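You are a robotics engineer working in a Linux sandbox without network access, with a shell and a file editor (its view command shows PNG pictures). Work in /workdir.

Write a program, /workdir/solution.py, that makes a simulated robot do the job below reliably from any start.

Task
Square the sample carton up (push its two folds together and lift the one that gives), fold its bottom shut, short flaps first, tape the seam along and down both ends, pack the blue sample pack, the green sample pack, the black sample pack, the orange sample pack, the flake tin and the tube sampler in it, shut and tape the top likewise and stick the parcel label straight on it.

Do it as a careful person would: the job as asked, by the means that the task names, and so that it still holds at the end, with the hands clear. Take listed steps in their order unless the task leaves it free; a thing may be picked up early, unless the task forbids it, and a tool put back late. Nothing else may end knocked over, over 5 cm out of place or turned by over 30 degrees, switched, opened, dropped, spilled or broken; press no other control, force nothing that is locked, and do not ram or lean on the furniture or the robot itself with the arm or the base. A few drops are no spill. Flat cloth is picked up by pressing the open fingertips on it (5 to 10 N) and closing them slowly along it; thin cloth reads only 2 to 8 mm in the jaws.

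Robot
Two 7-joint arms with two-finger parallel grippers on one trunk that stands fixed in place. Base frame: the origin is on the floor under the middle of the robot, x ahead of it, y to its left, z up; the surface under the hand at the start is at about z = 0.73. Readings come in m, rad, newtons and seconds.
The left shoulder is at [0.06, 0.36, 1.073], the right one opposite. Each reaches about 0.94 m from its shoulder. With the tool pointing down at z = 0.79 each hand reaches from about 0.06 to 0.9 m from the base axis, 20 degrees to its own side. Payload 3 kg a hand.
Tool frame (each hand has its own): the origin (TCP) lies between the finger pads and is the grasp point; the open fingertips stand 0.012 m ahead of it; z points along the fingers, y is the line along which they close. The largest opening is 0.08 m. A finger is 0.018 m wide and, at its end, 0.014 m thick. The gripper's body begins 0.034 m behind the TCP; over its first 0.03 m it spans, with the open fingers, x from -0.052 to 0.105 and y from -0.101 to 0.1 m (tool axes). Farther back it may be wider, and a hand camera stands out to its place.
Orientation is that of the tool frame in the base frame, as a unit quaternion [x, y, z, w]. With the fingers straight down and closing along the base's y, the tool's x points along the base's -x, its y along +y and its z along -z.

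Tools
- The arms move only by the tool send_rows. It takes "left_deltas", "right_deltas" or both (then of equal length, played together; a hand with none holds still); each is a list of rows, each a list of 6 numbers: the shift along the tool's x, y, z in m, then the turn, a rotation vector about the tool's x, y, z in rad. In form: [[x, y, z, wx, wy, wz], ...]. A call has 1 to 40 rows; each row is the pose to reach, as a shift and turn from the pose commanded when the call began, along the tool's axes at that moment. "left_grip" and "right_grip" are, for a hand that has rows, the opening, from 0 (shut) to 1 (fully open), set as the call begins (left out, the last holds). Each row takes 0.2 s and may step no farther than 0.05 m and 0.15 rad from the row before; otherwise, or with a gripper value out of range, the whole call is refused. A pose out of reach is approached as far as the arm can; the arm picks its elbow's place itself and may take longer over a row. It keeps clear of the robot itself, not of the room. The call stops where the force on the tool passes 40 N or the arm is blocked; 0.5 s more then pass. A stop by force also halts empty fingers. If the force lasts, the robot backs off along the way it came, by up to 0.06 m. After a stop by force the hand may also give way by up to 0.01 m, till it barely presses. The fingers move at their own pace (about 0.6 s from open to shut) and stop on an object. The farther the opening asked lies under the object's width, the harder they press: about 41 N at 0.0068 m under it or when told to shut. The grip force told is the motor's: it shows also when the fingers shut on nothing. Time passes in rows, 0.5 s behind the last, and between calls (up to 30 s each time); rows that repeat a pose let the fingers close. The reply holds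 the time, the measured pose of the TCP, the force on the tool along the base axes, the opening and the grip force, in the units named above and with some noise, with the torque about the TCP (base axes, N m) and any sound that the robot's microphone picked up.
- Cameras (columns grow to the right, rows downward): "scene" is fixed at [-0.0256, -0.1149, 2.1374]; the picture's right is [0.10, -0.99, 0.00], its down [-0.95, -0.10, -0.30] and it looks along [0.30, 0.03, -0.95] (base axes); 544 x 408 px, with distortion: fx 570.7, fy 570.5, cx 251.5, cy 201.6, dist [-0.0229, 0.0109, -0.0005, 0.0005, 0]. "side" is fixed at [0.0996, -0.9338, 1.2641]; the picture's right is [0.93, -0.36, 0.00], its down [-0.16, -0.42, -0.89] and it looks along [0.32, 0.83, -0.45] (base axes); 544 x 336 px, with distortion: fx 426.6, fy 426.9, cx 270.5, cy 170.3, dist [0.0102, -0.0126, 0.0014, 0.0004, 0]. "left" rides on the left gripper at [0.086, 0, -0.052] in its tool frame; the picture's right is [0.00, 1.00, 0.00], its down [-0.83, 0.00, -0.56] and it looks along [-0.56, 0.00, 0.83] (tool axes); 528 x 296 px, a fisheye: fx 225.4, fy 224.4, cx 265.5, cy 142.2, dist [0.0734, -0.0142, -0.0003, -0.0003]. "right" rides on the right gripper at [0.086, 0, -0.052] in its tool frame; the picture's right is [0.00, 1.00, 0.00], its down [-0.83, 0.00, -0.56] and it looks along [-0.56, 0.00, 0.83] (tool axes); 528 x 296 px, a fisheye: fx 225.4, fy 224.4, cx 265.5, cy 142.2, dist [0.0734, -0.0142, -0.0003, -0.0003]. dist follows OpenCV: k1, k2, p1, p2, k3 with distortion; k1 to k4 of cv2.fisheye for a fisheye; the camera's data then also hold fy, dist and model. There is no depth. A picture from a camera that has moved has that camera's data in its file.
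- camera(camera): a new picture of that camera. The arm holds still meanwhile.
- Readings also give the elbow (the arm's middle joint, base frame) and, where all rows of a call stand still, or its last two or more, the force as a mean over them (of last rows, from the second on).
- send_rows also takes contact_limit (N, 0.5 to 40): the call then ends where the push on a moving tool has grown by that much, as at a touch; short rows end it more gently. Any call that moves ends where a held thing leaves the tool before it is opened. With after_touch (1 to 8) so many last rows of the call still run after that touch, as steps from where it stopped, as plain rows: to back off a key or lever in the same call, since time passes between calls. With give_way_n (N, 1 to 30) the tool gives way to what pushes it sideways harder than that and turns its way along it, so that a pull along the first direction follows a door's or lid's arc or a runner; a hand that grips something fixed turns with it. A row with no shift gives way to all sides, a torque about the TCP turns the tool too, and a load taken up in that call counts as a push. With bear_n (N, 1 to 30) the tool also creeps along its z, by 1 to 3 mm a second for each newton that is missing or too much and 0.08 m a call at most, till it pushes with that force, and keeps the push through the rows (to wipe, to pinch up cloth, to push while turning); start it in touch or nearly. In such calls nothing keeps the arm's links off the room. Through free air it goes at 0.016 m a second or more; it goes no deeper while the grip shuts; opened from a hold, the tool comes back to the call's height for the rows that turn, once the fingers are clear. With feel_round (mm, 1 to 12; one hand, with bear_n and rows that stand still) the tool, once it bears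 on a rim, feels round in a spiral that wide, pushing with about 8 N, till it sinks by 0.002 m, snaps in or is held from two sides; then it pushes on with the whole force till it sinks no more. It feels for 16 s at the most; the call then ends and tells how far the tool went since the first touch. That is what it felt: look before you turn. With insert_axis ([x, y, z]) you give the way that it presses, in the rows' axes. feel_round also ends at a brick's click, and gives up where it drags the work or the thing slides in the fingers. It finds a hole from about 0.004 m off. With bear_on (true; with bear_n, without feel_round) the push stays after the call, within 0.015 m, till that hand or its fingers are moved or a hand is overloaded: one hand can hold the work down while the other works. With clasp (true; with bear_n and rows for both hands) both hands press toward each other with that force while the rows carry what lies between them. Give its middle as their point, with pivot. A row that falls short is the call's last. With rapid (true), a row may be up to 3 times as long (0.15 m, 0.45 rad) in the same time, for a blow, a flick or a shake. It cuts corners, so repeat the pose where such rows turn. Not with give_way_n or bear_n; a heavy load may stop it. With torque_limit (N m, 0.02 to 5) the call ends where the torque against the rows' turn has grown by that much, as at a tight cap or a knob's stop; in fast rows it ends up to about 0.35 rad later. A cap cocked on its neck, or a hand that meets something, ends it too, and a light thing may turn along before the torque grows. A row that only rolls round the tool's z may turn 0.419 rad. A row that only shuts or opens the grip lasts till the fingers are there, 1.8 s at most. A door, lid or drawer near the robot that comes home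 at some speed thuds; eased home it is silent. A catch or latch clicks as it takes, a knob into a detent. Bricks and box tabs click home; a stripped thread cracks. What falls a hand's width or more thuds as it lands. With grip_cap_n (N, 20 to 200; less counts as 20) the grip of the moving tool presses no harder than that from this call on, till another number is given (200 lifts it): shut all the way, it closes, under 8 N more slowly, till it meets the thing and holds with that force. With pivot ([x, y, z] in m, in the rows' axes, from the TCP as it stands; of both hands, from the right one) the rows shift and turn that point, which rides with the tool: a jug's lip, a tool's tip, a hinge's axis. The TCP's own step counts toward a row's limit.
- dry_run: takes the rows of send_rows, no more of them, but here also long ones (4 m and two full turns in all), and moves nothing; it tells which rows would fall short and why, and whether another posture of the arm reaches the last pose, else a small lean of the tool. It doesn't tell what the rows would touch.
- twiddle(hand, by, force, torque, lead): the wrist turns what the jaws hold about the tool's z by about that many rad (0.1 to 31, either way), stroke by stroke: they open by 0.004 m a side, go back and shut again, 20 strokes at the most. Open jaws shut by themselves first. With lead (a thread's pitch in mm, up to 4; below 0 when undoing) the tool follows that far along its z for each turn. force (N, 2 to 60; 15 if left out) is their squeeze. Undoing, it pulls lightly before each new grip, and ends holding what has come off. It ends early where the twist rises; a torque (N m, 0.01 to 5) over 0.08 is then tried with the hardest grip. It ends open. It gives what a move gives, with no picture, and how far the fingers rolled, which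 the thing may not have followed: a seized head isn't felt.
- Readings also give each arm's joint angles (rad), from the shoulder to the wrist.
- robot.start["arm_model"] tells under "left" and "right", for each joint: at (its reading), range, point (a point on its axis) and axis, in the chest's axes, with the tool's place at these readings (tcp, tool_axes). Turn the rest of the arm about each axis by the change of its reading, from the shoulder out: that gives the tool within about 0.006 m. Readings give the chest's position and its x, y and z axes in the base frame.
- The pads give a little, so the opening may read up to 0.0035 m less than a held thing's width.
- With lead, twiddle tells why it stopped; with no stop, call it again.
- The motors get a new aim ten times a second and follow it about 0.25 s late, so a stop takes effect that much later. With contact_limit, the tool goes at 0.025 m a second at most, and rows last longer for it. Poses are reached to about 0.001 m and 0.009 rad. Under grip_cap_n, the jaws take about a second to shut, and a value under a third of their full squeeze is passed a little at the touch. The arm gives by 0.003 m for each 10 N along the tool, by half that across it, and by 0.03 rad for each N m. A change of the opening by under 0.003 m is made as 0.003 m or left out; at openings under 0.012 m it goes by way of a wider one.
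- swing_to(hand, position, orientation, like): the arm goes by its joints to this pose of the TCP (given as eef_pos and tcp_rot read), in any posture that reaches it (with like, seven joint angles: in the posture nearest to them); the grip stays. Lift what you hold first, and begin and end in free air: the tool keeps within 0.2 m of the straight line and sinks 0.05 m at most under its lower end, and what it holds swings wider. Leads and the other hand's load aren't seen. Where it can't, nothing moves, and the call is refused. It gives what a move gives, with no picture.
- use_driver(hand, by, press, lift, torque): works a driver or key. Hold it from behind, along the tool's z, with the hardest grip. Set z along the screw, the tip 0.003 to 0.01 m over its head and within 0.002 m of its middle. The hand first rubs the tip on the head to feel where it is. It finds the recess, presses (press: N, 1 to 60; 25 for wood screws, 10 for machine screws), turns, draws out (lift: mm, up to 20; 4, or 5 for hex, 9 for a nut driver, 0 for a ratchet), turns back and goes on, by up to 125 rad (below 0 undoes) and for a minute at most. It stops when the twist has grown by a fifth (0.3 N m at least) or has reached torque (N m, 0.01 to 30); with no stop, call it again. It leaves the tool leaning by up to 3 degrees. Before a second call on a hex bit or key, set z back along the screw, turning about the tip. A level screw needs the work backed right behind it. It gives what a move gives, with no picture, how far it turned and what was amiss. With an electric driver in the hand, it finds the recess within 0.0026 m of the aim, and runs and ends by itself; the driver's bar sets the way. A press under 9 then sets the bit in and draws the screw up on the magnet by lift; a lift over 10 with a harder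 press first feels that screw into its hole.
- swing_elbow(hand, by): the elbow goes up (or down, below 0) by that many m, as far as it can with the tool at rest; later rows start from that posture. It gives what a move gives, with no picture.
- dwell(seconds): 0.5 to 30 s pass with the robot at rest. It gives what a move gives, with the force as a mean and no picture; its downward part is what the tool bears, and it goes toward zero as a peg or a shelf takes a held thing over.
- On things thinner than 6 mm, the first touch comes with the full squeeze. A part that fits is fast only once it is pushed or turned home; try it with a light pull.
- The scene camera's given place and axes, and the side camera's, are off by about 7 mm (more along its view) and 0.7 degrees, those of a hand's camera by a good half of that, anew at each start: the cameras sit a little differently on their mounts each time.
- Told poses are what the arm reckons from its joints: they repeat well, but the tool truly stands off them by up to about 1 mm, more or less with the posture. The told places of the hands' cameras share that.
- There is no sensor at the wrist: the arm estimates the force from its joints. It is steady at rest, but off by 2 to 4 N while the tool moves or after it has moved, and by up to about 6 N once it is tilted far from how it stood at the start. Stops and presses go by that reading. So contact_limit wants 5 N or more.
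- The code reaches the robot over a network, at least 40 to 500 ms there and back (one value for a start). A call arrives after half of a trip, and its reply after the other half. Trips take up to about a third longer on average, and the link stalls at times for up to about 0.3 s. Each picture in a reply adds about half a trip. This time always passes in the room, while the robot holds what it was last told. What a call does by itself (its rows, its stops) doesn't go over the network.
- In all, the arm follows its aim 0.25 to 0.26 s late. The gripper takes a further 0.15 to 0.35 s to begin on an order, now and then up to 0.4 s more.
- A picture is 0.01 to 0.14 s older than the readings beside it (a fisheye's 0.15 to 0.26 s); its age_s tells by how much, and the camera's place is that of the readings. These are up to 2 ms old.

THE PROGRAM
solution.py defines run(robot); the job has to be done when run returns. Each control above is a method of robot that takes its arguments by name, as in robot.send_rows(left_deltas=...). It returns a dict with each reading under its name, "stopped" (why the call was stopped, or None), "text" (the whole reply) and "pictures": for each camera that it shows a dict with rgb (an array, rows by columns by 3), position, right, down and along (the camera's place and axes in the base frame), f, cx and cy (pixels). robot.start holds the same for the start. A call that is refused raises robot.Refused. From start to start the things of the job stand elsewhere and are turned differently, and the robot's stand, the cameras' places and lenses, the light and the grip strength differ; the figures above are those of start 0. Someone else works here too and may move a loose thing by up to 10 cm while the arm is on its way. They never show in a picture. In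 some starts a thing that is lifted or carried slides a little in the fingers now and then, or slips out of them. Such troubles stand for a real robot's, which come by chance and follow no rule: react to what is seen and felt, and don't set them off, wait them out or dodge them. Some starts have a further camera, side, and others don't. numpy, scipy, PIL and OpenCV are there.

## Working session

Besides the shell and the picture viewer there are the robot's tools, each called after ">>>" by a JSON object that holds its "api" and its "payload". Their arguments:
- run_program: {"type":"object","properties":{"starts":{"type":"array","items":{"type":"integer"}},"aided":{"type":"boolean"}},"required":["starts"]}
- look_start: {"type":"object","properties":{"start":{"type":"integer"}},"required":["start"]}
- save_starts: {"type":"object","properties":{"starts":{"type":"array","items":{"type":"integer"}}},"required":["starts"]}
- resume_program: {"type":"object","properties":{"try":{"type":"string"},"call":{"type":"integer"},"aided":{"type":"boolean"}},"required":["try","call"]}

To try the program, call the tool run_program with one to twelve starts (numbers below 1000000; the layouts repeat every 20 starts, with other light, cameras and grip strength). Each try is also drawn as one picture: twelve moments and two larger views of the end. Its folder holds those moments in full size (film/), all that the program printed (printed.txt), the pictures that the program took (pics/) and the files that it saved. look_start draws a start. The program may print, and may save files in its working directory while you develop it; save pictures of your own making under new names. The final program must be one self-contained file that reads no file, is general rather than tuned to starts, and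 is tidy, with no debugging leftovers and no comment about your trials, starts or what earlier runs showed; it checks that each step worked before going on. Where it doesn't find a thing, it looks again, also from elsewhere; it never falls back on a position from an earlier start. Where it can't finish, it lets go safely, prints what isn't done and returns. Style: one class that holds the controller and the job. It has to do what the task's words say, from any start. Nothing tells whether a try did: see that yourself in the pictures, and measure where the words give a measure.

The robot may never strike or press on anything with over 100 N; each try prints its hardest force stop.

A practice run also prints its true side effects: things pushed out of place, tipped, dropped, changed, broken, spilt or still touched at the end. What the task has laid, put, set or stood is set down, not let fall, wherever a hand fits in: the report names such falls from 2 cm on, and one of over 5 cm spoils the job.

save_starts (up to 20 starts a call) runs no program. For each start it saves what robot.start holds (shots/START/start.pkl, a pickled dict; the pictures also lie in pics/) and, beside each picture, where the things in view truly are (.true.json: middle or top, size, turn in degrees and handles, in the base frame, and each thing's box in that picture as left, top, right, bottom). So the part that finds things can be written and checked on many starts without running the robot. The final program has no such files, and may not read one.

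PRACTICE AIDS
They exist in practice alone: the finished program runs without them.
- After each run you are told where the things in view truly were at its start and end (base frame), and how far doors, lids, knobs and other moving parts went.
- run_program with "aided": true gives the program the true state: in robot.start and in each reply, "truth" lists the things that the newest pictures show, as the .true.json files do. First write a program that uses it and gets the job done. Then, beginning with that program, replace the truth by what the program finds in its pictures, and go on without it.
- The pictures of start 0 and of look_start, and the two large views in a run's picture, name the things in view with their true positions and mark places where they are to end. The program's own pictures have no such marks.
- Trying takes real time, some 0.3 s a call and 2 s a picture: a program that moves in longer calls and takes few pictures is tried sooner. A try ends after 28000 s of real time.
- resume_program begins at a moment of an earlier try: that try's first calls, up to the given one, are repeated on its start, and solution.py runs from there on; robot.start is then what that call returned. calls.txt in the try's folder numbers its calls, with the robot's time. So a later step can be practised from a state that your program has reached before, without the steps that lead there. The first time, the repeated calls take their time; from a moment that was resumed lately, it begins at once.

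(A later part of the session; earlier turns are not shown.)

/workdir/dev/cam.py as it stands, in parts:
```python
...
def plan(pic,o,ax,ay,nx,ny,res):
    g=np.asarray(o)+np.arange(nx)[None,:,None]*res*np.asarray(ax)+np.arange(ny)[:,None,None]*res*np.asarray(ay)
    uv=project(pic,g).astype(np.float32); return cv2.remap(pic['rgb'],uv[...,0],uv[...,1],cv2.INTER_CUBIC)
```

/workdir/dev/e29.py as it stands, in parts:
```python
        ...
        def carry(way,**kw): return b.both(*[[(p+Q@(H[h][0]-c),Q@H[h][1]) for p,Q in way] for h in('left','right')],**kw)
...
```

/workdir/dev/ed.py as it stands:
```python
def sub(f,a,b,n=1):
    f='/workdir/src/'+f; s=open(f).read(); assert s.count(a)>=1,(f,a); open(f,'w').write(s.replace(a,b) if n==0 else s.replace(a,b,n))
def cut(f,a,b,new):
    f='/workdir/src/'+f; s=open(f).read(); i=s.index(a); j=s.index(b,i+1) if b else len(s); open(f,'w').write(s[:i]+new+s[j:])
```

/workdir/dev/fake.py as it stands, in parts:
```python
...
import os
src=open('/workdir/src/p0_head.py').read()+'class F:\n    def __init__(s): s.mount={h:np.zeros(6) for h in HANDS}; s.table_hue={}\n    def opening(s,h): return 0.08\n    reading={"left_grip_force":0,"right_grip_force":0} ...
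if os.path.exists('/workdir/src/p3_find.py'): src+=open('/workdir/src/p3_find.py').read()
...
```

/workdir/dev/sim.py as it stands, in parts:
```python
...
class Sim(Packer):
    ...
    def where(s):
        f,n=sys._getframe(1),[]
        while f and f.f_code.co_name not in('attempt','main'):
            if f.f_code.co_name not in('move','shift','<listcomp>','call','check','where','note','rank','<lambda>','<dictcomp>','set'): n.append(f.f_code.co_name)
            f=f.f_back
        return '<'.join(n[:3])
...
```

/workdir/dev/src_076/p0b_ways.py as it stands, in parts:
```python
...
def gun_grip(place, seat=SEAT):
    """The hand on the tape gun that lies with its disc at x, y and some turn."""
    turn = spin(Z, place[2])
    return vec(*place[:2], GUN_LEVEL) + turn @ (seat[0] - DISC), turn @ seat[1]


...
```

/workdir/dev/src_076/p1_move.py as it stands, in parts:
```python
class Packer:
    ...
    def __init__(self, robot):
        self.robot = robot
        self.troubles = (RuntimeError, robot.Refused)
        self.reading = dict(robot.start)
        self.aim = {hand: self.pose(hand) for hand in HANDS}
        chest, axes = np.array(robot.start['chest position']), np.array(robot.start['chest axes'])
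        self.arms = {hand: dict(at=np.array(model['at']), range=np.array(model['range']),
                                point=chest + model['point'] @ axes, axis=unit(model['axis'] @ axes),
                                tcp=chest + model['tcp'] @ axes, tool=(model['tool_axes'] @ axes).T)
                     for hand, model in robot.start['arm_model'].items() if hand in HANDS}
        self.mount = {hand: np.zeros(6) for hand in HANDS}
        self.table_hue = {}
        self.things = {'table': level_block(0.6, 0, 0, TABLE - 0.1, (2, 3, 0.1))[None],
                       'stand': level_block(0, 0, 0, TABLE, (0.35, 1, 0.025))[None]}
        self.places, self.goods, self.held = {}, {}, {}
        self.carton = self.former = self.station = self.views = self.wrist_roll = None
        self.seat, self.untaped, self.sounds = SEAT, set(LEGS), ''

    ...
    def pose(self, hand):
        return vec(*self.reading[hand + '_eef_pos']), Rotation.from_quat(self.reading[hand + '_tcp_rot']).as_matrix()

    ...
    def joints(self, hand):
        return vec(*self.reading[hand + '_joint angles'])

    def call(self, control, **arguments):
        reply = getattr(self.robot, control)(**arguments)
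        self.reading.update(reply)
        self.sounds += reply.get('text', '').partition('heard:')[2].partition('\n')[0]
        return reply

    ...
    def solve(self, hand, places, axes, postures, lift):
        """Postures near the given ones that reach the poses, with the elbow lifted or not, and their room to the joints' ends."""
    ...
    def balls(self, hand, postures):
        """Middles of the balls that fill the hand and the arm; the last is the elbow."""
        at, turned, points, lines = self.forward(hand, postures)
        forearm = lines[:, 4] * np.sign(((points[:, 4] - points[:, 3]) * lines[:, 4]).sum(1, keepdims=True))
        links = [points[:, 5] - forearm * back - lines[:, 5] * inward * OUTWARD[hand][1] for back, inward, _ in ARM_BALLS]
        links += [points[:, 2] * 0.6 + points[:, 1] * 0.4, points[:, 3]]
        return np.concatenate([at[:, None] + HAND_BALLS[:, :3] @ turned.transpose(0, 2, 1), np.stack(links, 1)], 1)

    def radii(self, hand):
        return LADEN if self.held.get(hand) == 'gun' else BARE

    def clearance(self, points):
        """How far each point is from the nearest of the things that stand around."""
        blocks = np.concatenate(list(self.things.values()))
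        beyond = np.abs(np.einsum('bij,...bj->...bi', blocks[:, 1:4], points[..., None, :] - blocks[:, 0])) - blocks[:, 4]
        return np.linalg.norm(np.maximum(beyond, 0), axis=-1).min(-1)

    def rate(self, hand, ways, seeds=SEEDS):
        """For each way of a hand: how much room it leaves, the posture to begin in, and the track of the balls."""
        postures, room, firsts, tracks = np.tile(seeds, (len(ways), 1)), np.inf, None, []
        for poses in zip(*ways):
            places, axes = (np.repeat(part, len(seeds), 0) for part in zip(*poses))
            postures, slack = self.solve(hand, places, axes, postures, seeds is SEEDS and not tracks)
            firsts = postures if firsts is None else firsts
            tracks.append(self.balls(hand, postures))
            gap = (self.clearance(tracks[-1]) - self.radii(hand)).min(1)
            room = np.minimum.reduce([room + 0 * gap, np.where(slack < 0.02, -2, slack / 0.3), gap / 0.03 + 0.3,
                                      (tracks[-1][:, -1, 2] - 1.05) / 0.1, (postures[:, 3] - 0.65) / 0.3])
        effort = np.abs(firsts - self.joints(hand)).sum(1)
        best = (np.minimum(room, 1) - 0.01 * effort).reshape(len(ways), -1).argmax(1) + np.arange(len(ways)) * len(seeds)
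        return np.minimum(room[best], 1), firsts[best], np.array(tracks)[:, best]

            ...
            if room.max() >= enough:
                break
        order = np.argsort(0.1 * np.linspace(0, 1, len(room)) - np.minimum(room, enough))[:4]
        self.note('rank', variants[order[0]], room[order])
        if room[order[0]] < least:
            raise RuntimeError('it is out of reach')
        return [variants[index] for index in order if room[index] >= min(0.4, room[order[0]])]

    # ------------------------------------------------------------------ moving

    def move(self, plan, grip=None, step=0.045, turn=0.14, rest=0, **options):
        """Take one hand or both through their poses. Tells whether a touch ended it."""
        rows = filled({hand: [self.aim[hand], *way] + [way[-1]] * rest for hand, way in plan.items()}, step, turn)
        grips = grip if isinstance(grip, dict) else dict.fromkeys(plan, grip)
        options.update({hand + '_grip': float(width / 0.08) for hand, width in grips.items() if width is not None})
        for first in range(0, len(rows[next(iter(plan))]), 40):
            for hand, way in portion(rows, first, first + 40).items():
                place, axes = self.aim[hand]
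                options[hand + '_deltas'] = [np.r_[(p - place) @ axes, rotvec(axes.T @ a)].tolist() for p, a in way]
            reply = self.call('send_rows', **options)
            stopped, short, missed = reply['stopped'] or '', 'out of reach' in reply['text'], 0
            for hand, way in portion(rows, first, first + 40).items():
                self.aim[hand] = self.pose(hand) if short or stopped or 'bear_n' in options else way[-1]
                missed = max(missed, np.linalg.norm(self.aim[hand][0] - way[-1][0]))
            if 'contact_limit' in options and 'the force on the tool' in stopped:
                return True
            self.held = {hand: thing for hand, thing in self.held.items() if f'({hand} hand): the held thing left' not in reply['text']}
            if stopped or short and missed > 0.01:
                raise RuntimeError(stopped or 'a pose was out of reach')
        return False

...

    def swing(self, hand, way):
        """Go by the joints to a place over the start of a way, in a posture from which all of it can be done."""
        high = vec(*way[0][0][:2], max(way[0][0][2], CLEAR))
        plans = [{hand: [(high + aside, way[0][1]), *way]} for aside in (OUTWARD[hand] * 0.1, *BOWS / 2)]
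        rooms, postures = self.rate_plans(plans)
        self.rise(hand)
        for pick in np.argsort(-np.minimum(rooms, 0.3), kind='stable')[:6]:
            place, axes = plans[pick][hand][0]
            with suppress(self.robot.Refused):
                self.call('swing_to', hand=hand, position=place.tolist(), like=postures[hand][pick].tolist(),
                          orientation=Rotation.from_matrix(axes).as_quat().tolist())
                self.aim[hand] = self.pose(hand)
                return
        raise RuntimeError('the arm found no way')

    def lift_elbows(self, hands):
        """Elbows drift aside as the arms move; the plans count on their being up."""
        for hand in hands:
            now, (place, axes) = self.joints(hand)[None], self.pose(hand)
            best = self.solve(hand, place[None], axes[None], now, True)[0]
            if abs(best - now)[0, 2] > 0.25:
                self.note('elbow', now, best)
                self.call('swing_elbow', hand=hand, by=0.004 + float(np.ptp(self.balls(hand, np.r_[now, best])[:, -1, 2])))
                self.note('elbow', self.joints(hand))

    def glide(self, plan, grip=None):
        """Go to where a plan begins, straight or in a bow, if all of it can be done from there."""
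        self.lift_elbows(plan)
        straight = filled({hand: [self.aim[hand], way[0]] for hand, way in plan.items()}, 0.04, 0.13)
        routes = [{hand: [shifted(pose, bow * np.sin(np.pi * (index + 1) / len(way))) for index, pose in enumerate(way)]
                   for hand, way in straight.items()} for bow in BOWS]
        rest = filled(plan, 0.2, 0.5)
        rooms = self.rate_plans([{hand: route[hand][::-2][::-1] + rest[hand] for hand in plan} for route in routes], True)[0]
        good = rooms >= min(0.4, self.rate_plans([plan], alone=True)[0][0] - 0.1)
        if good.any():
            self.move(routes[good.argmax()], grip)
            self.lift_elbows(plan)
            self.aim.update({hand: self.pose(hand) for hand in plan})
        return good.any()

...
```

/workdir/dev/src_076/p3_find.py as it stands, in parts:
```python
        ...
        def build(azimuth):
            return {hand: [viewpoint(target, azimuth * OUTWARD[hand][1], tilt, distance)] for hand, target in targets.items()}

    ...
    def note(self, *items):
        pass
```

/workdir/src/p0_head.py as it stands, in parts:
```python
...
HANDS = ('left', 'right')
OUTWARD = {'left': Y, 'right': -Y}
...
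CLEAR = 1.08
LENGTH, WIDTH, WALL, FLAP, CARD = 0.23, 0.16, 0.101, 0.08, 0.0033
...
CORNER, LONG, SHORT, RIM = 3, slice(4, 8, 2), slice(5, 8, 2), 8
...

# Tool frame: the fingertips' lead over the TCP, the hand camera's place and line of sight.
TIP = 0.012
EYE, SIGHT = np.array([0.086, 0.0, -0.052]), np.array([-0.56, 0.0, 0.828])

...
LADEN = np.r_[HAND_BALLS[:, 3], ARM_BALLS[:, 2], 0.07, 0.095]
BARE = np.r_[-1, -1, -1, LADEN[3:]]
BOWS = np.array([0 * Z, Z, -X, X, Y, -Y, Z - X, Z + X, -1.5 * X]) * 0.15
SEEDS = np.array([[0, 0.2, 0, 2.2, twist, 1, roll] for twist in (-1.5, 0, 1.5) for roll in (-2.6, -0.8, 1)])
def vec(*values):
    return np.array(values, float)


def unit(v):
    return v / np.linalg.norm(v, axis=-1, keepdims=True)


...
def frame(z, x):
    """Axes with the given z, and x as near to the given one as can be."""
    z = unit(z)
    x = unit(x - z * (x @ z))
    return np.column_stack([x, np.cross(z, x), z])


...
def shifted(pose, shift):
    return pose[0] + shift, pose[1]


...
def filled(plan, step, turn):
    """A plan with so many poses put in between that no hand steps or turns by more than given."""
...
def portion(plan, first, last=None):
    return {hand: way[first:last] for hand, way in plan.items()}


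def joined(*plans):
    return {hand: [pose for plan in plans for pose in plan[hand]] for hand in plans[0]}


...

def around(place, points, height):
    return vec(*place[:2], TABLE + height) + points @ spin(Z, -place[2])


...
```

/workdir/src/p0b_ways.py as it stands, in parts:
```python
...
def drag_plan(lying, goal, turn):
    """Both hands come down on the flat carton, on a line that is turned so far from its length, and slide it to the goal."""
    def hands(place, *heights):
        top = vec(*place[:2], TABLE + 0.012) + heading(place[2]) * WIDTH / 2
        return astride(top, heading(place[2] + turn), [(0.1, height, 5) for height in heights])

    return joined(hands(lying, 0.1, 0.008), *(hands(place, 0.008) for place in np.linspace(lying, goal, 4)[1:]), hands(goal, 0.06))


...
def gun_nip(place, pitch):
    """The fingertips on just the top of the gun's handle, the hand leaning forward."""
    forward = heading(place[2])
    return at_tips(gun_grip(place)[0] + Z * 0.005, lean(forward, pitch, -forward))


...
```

View /workdir/v/lay4.png

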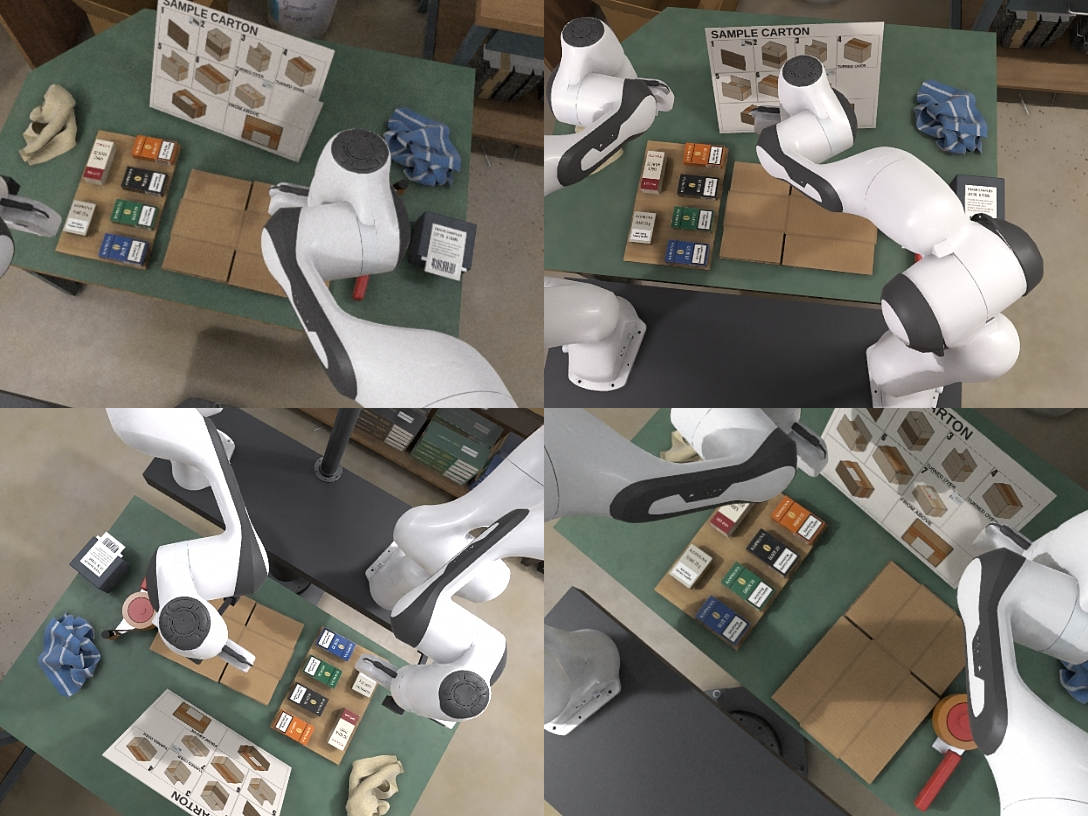

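```bash
cd /workdir; cat > /tmp/e1.py <<'E'
exec(open('/workdir/dev/ed.py').read())
sub('p0_head.py','def around(place, points, height):','def placed(points, place, height=0.02):')
sub('p0_head.py','''# Tool frame: the fingertips' lead over the TCP, the hand camera's place and line of sight.
TIP = 0.012
''','''# Tool frame: the fingertips' lead over the TCP, the wrist's distance behind it, the hand camera's place and line of sight.
TIP, WRIST = 0.012, 0.207
''')
sub('p0b_ways.py','return joined(hands(lying, 0.1, 0.008),','return joined(hands(lying, 0.1 + WIDTH * np.sin(np.radians(lying[CORNER])), 0.008),')
sub('p0b_ways.py','gun_grip(place)[0] + Z * 0.005','gun_grip(place)[0] + Z * 0.007')
cut('p1_move.py','    def radii(self, hand):','    def clearance(self','''    def radii(self, hand, laden=False):
        return LADEN if hand == 'right' and (laden or self.held.get(hand) == 'gun') else BARE

''')
cut('p1_move.py','    def rate(self, hand','    # ------------------------------------------------------------------ moving','''    def raised(self, hand, pose, *heights):
        """Poses so much higher, and so much farther out that the wrist keeps its distance from the shoulder."""
        way = []
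        for height in heights:
            wrist = pose[0] + Z * height - pose[1][:, 2] * WRIST - self.arms[hand]['point'][1]
            lack = np.sqrt(max(0.325 ** 2 - wrist[2] ** 2, 0)) - np.hypot(*wrist[:2])
            way.append(shifted(pose, Z * height + unit(wrist * (1, 1, 0)) * np.clip(lack, 0, max(height, 0) / 2)))
        return way

    def rate(self, hand, ways, seeds, laden):
        """For each way of a hand: the room that each pose leaves, the posture to begin in, and the track of the balls."""
        postures, rooms, tracks = [np.tile(seeds, (len(ways), 1))], [], []
        for poses in zip(*ways):
            places, axes = (np.repeat(part, len(seeds), 0) for part in zip(*poses))
            posture, slack = self.solve(hand, places, axes, postures[-1], seeds is SEEDS and not tracks)
            postures.append(posture)
            tracks.append(self.balls(hand, posture))
            gap = (self.clearance(tracks[-1]) - self.radii(hand, laden)).min(1)
            rooms.append(np.minimum.reduce([np.where(slack < 0.02, -2, np.minimum(slack / 0.3, 1)), gap / 0.03 + 0.3,
                                            (tracks[-1][:, -1, 2] - 1.05) / 0.1, (posture[:, 3] - 0.65) / 0.3]))
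        effort = np.abs(postures[1] - self.joints(hand)).sum(1)
        best = (np.min(rooms, 0) - 0.01 * effort).reshape(len(ways), -1).argmax(1) + np.arange(len(ways)) * len(seeds)
        return np.array(rooms)[:, best], postures[1][best], np.array(tracks)[:, best]

    def rate_plans(self, plans, from_here=False, alone=False, laden=False):
        """The room that each pose of each plan, a way for one hand or both, leaves to joints' ends, things and the other arm."""
        rooms, postures = [], {}
        tracks = {hand: self.balls(hand, self.joints(hand)[None])[None] for hand in HANDS}
        for hand in plans[0]:
            seeds = self.joints(hand)[None] if from_here else SEEDS
            room, postures[hand], tracks[hand] = self.rate(hand, [plan[hand] for plan in plans], seeds, laden)
            rooms.append(room)
        if not alone or len(postures) == 2:
            reach = self.radii('right', laden) + BARE[:, None]
            rooms.append([(np.linalg.norm(left[:, :, None] - right[:, None], axis=3) - reach).min((1, 2)) / 0.03 + 0.5
                          for left, right in zip(*np.broadcast_arrays(tracks['left'], tracks['right']))])
        return np.min(rooms, 0), postures

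    def rank(self, build, variants, enough=0.8, least=-0.5):
        """The few variants whose plans leave most room; of those that leave enough, the first ones."""
        variants = list(variants)
        if not variants:
            raise RuntimeError('there is no room')
        plans, room = [build(*variant) for variant in variants], np.full(len(variants), -2.0)
        for batch in np.array_split(np.arange(len(plans)), 1 + len(plans) // 32):
            for hands in {frozenset(plans[index]) for index in batch}:
                alike = [index for index in batch if set(plans[index]) == hands]
                room[alike] = self.rate_plans([plans[index] for index in alike], alone=hands >= set(self.held))[0].min(0)
            if room.max() >= enough:
                break
        order = np.argsort(0.1 * np.linspace(0, 1, len(room)) - np.minimum(room, enough))[:4]
        self.note('rank', variants[order[0]], room[order])
        if room[order[0]] < least:
            raise RuntimeError('it is out of reach')
        return [variants[index] for index in order if room[index] >= min(0.4, room[order[0]])]

''')
sub('p1_move.py','[self.aim[hand], *way] + [way[-1]] * rest','[self.aim[hand], *way, *way[-1:] * rest]')
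cut('p1_move.py','    def swing(self, hand, way):','    def lift_elbows','''    def carry(self, plan, **options):
        """Go through a plan with the carton in the hands. After a trouble, take it back to where the plan began."""
        try:
            self.move(portion(plan, 1), **options)
        except self.troubles:
            place, axes = self.aim['right' if 'right' in plan else 'left']
            apart = [np.linalg.norm(p - place) + 0.1 * np.linalg.norm(a - axes) for p, a in plan.get('right') or plan['left']]
            self.move({hand: way[max(np.argmin(apart) - 1, 0)::-1] for hand, way in plan.items()}, **options)
            raise

    def swing(self, hand, way):
        """Go by the joints to a place over the start of a way, in a posture from which all of it can be done."""
        high, = self.raised(hand, way[0], max(CLEAR - way[0][0][2], 0))
        plans = [{hand: [shifted(high, aside), *way]} for aside in (OUTWARD[hand] * 0.1, *BOWS / 2)]
        rooms, postures = self.rate_plans(plans)
        self.rise(hand)
        for pick in np.argsort(-np.minimum(rooms[0], 0.5) - np.minimum(rooms.min(0), 0.3), kind='stable')[:6]:
            place, axes = plans[pick][hand][0]
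            with suppress(self.robot.Refused):
                self.call('swing_to', hand=hand, position=place.tolist(), like=postures[hand][pick].tolist(),
                          orientation=Rotation.from_matrix(axes).as_quat().tolist())
                self.aim[hand] = self.pose(hand)
                return
        raise RuntimeError('the arm found no way')

''')
cut('p1_move.py','    def glide(self, plan',None,'''    def glide(self, plan, grip=None, spare=0.1):
        """Go to where a plan begins, straight or in a bow, if the way there and the plan leave nearly the room that they can."""
        self.lift_elbows(plan)
        straight = filled({hand: [self.aim[hand], way[0]] for hand, way in plan.items()}, 0.04, 0.13)
        count = max(map(len, straight.values()))
        bends = np.sin(np.linspace(0, np.pi, count + 1))
        routes = [{hand: [shifted(pose, bow * bend) for pose, bend in zip([self.aim[hand], *way], bends)]
                   for hand, way in straight.items()} for bow in BOWS]
        rooms = self.rate_plans([joined(route, filled(plan, 0.2, 0.5)) for route in routes], from_here=True)[0]
        there = rooms[1:count + 1].min(0)
        good = ((there >= np.clip(rooms[[0, count]].min(0), -0.5, 0.4) - spare)
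                & (rooms[count:].min(0) >= min(0.4, self.rate_plans([plan], alone=True)[0].min()) - spare))
        if good.any():
            self.move(portion(routes[np.where(good, np.minimum(there, 0.4) - 0.01 * np.arange(len(BOWS)), -9).argmax()], 1), grip)
            self.lift_elbows(plan)
            self.aim.update({hand: self.pose(hand) for hand in plan})
        return good.any()

    def rise(self, hand):
        height = CLEAR - self.aim[hand][0][2]
        if height > 0.02:
            self.glide({hand: self.raised(hand, self.aim[hand], height)}, spare=0.5)

    def park(self, hand):
        home = {hand: [(vec(0.42, 0, 1.1) + OUTWARD[hand] * 0.5, frame(-Z, -X))]}
        if np.linalg.norm(self.aim[hand][0] - home[hand][0][0]) > 0.02:
            self.rise(hand)
            if not self.glide(home):
                self.swing(hand, home[hand])
                self.move(home)

    def approach(self, plan, grip=None, others=()):
        """Bring the hands through free air to where a plan begins, or one of the others if that spares a swing. Gives that plan."""
        for hand in set(HANDS) - {*plan, *self.held}:
            self.park(hand)
        for choice in (plan, *others):
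            if set(choice) == set(plan) and self.glide(choice, grip):
                return choice
        for hand in list(plan)[1:]:
            self.park(hand)
        for hand, way in plan.items():
            self.swing(hand, way)
        if not self.glide(plan, grip, 0.6):
            raise RuntimeError('the arms found no way')
        return plan

    def begin(self, build, variants, grip=None, **options):
        """Bring the hands to the start of one of the best variants of a plan. Gives that plan."""
        best, *others = (build(*variant) for variant in self.rank(build, variants, **options))
        return self.approach(best, grip, others)

''')
sub('p1_move.py','self.carton = self.former = self.station = self.views','self.carton = self.former = self.views')
E
python3 /tmp/e1.py; grep -n "around" src/p0*.py; tail -c 200 src/p1_move.py; head -3 src/p2_see.py
```

```text
ne of the best variants of a plan. Gives that plan."""
        best, *others = (build(*variant) for variant in self.rank(build, variants, **options))
        return self.approach(best, grip, others)

    # ------------------------------------------------------------------ seeing

    def read_picture(self, name, picture):
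```

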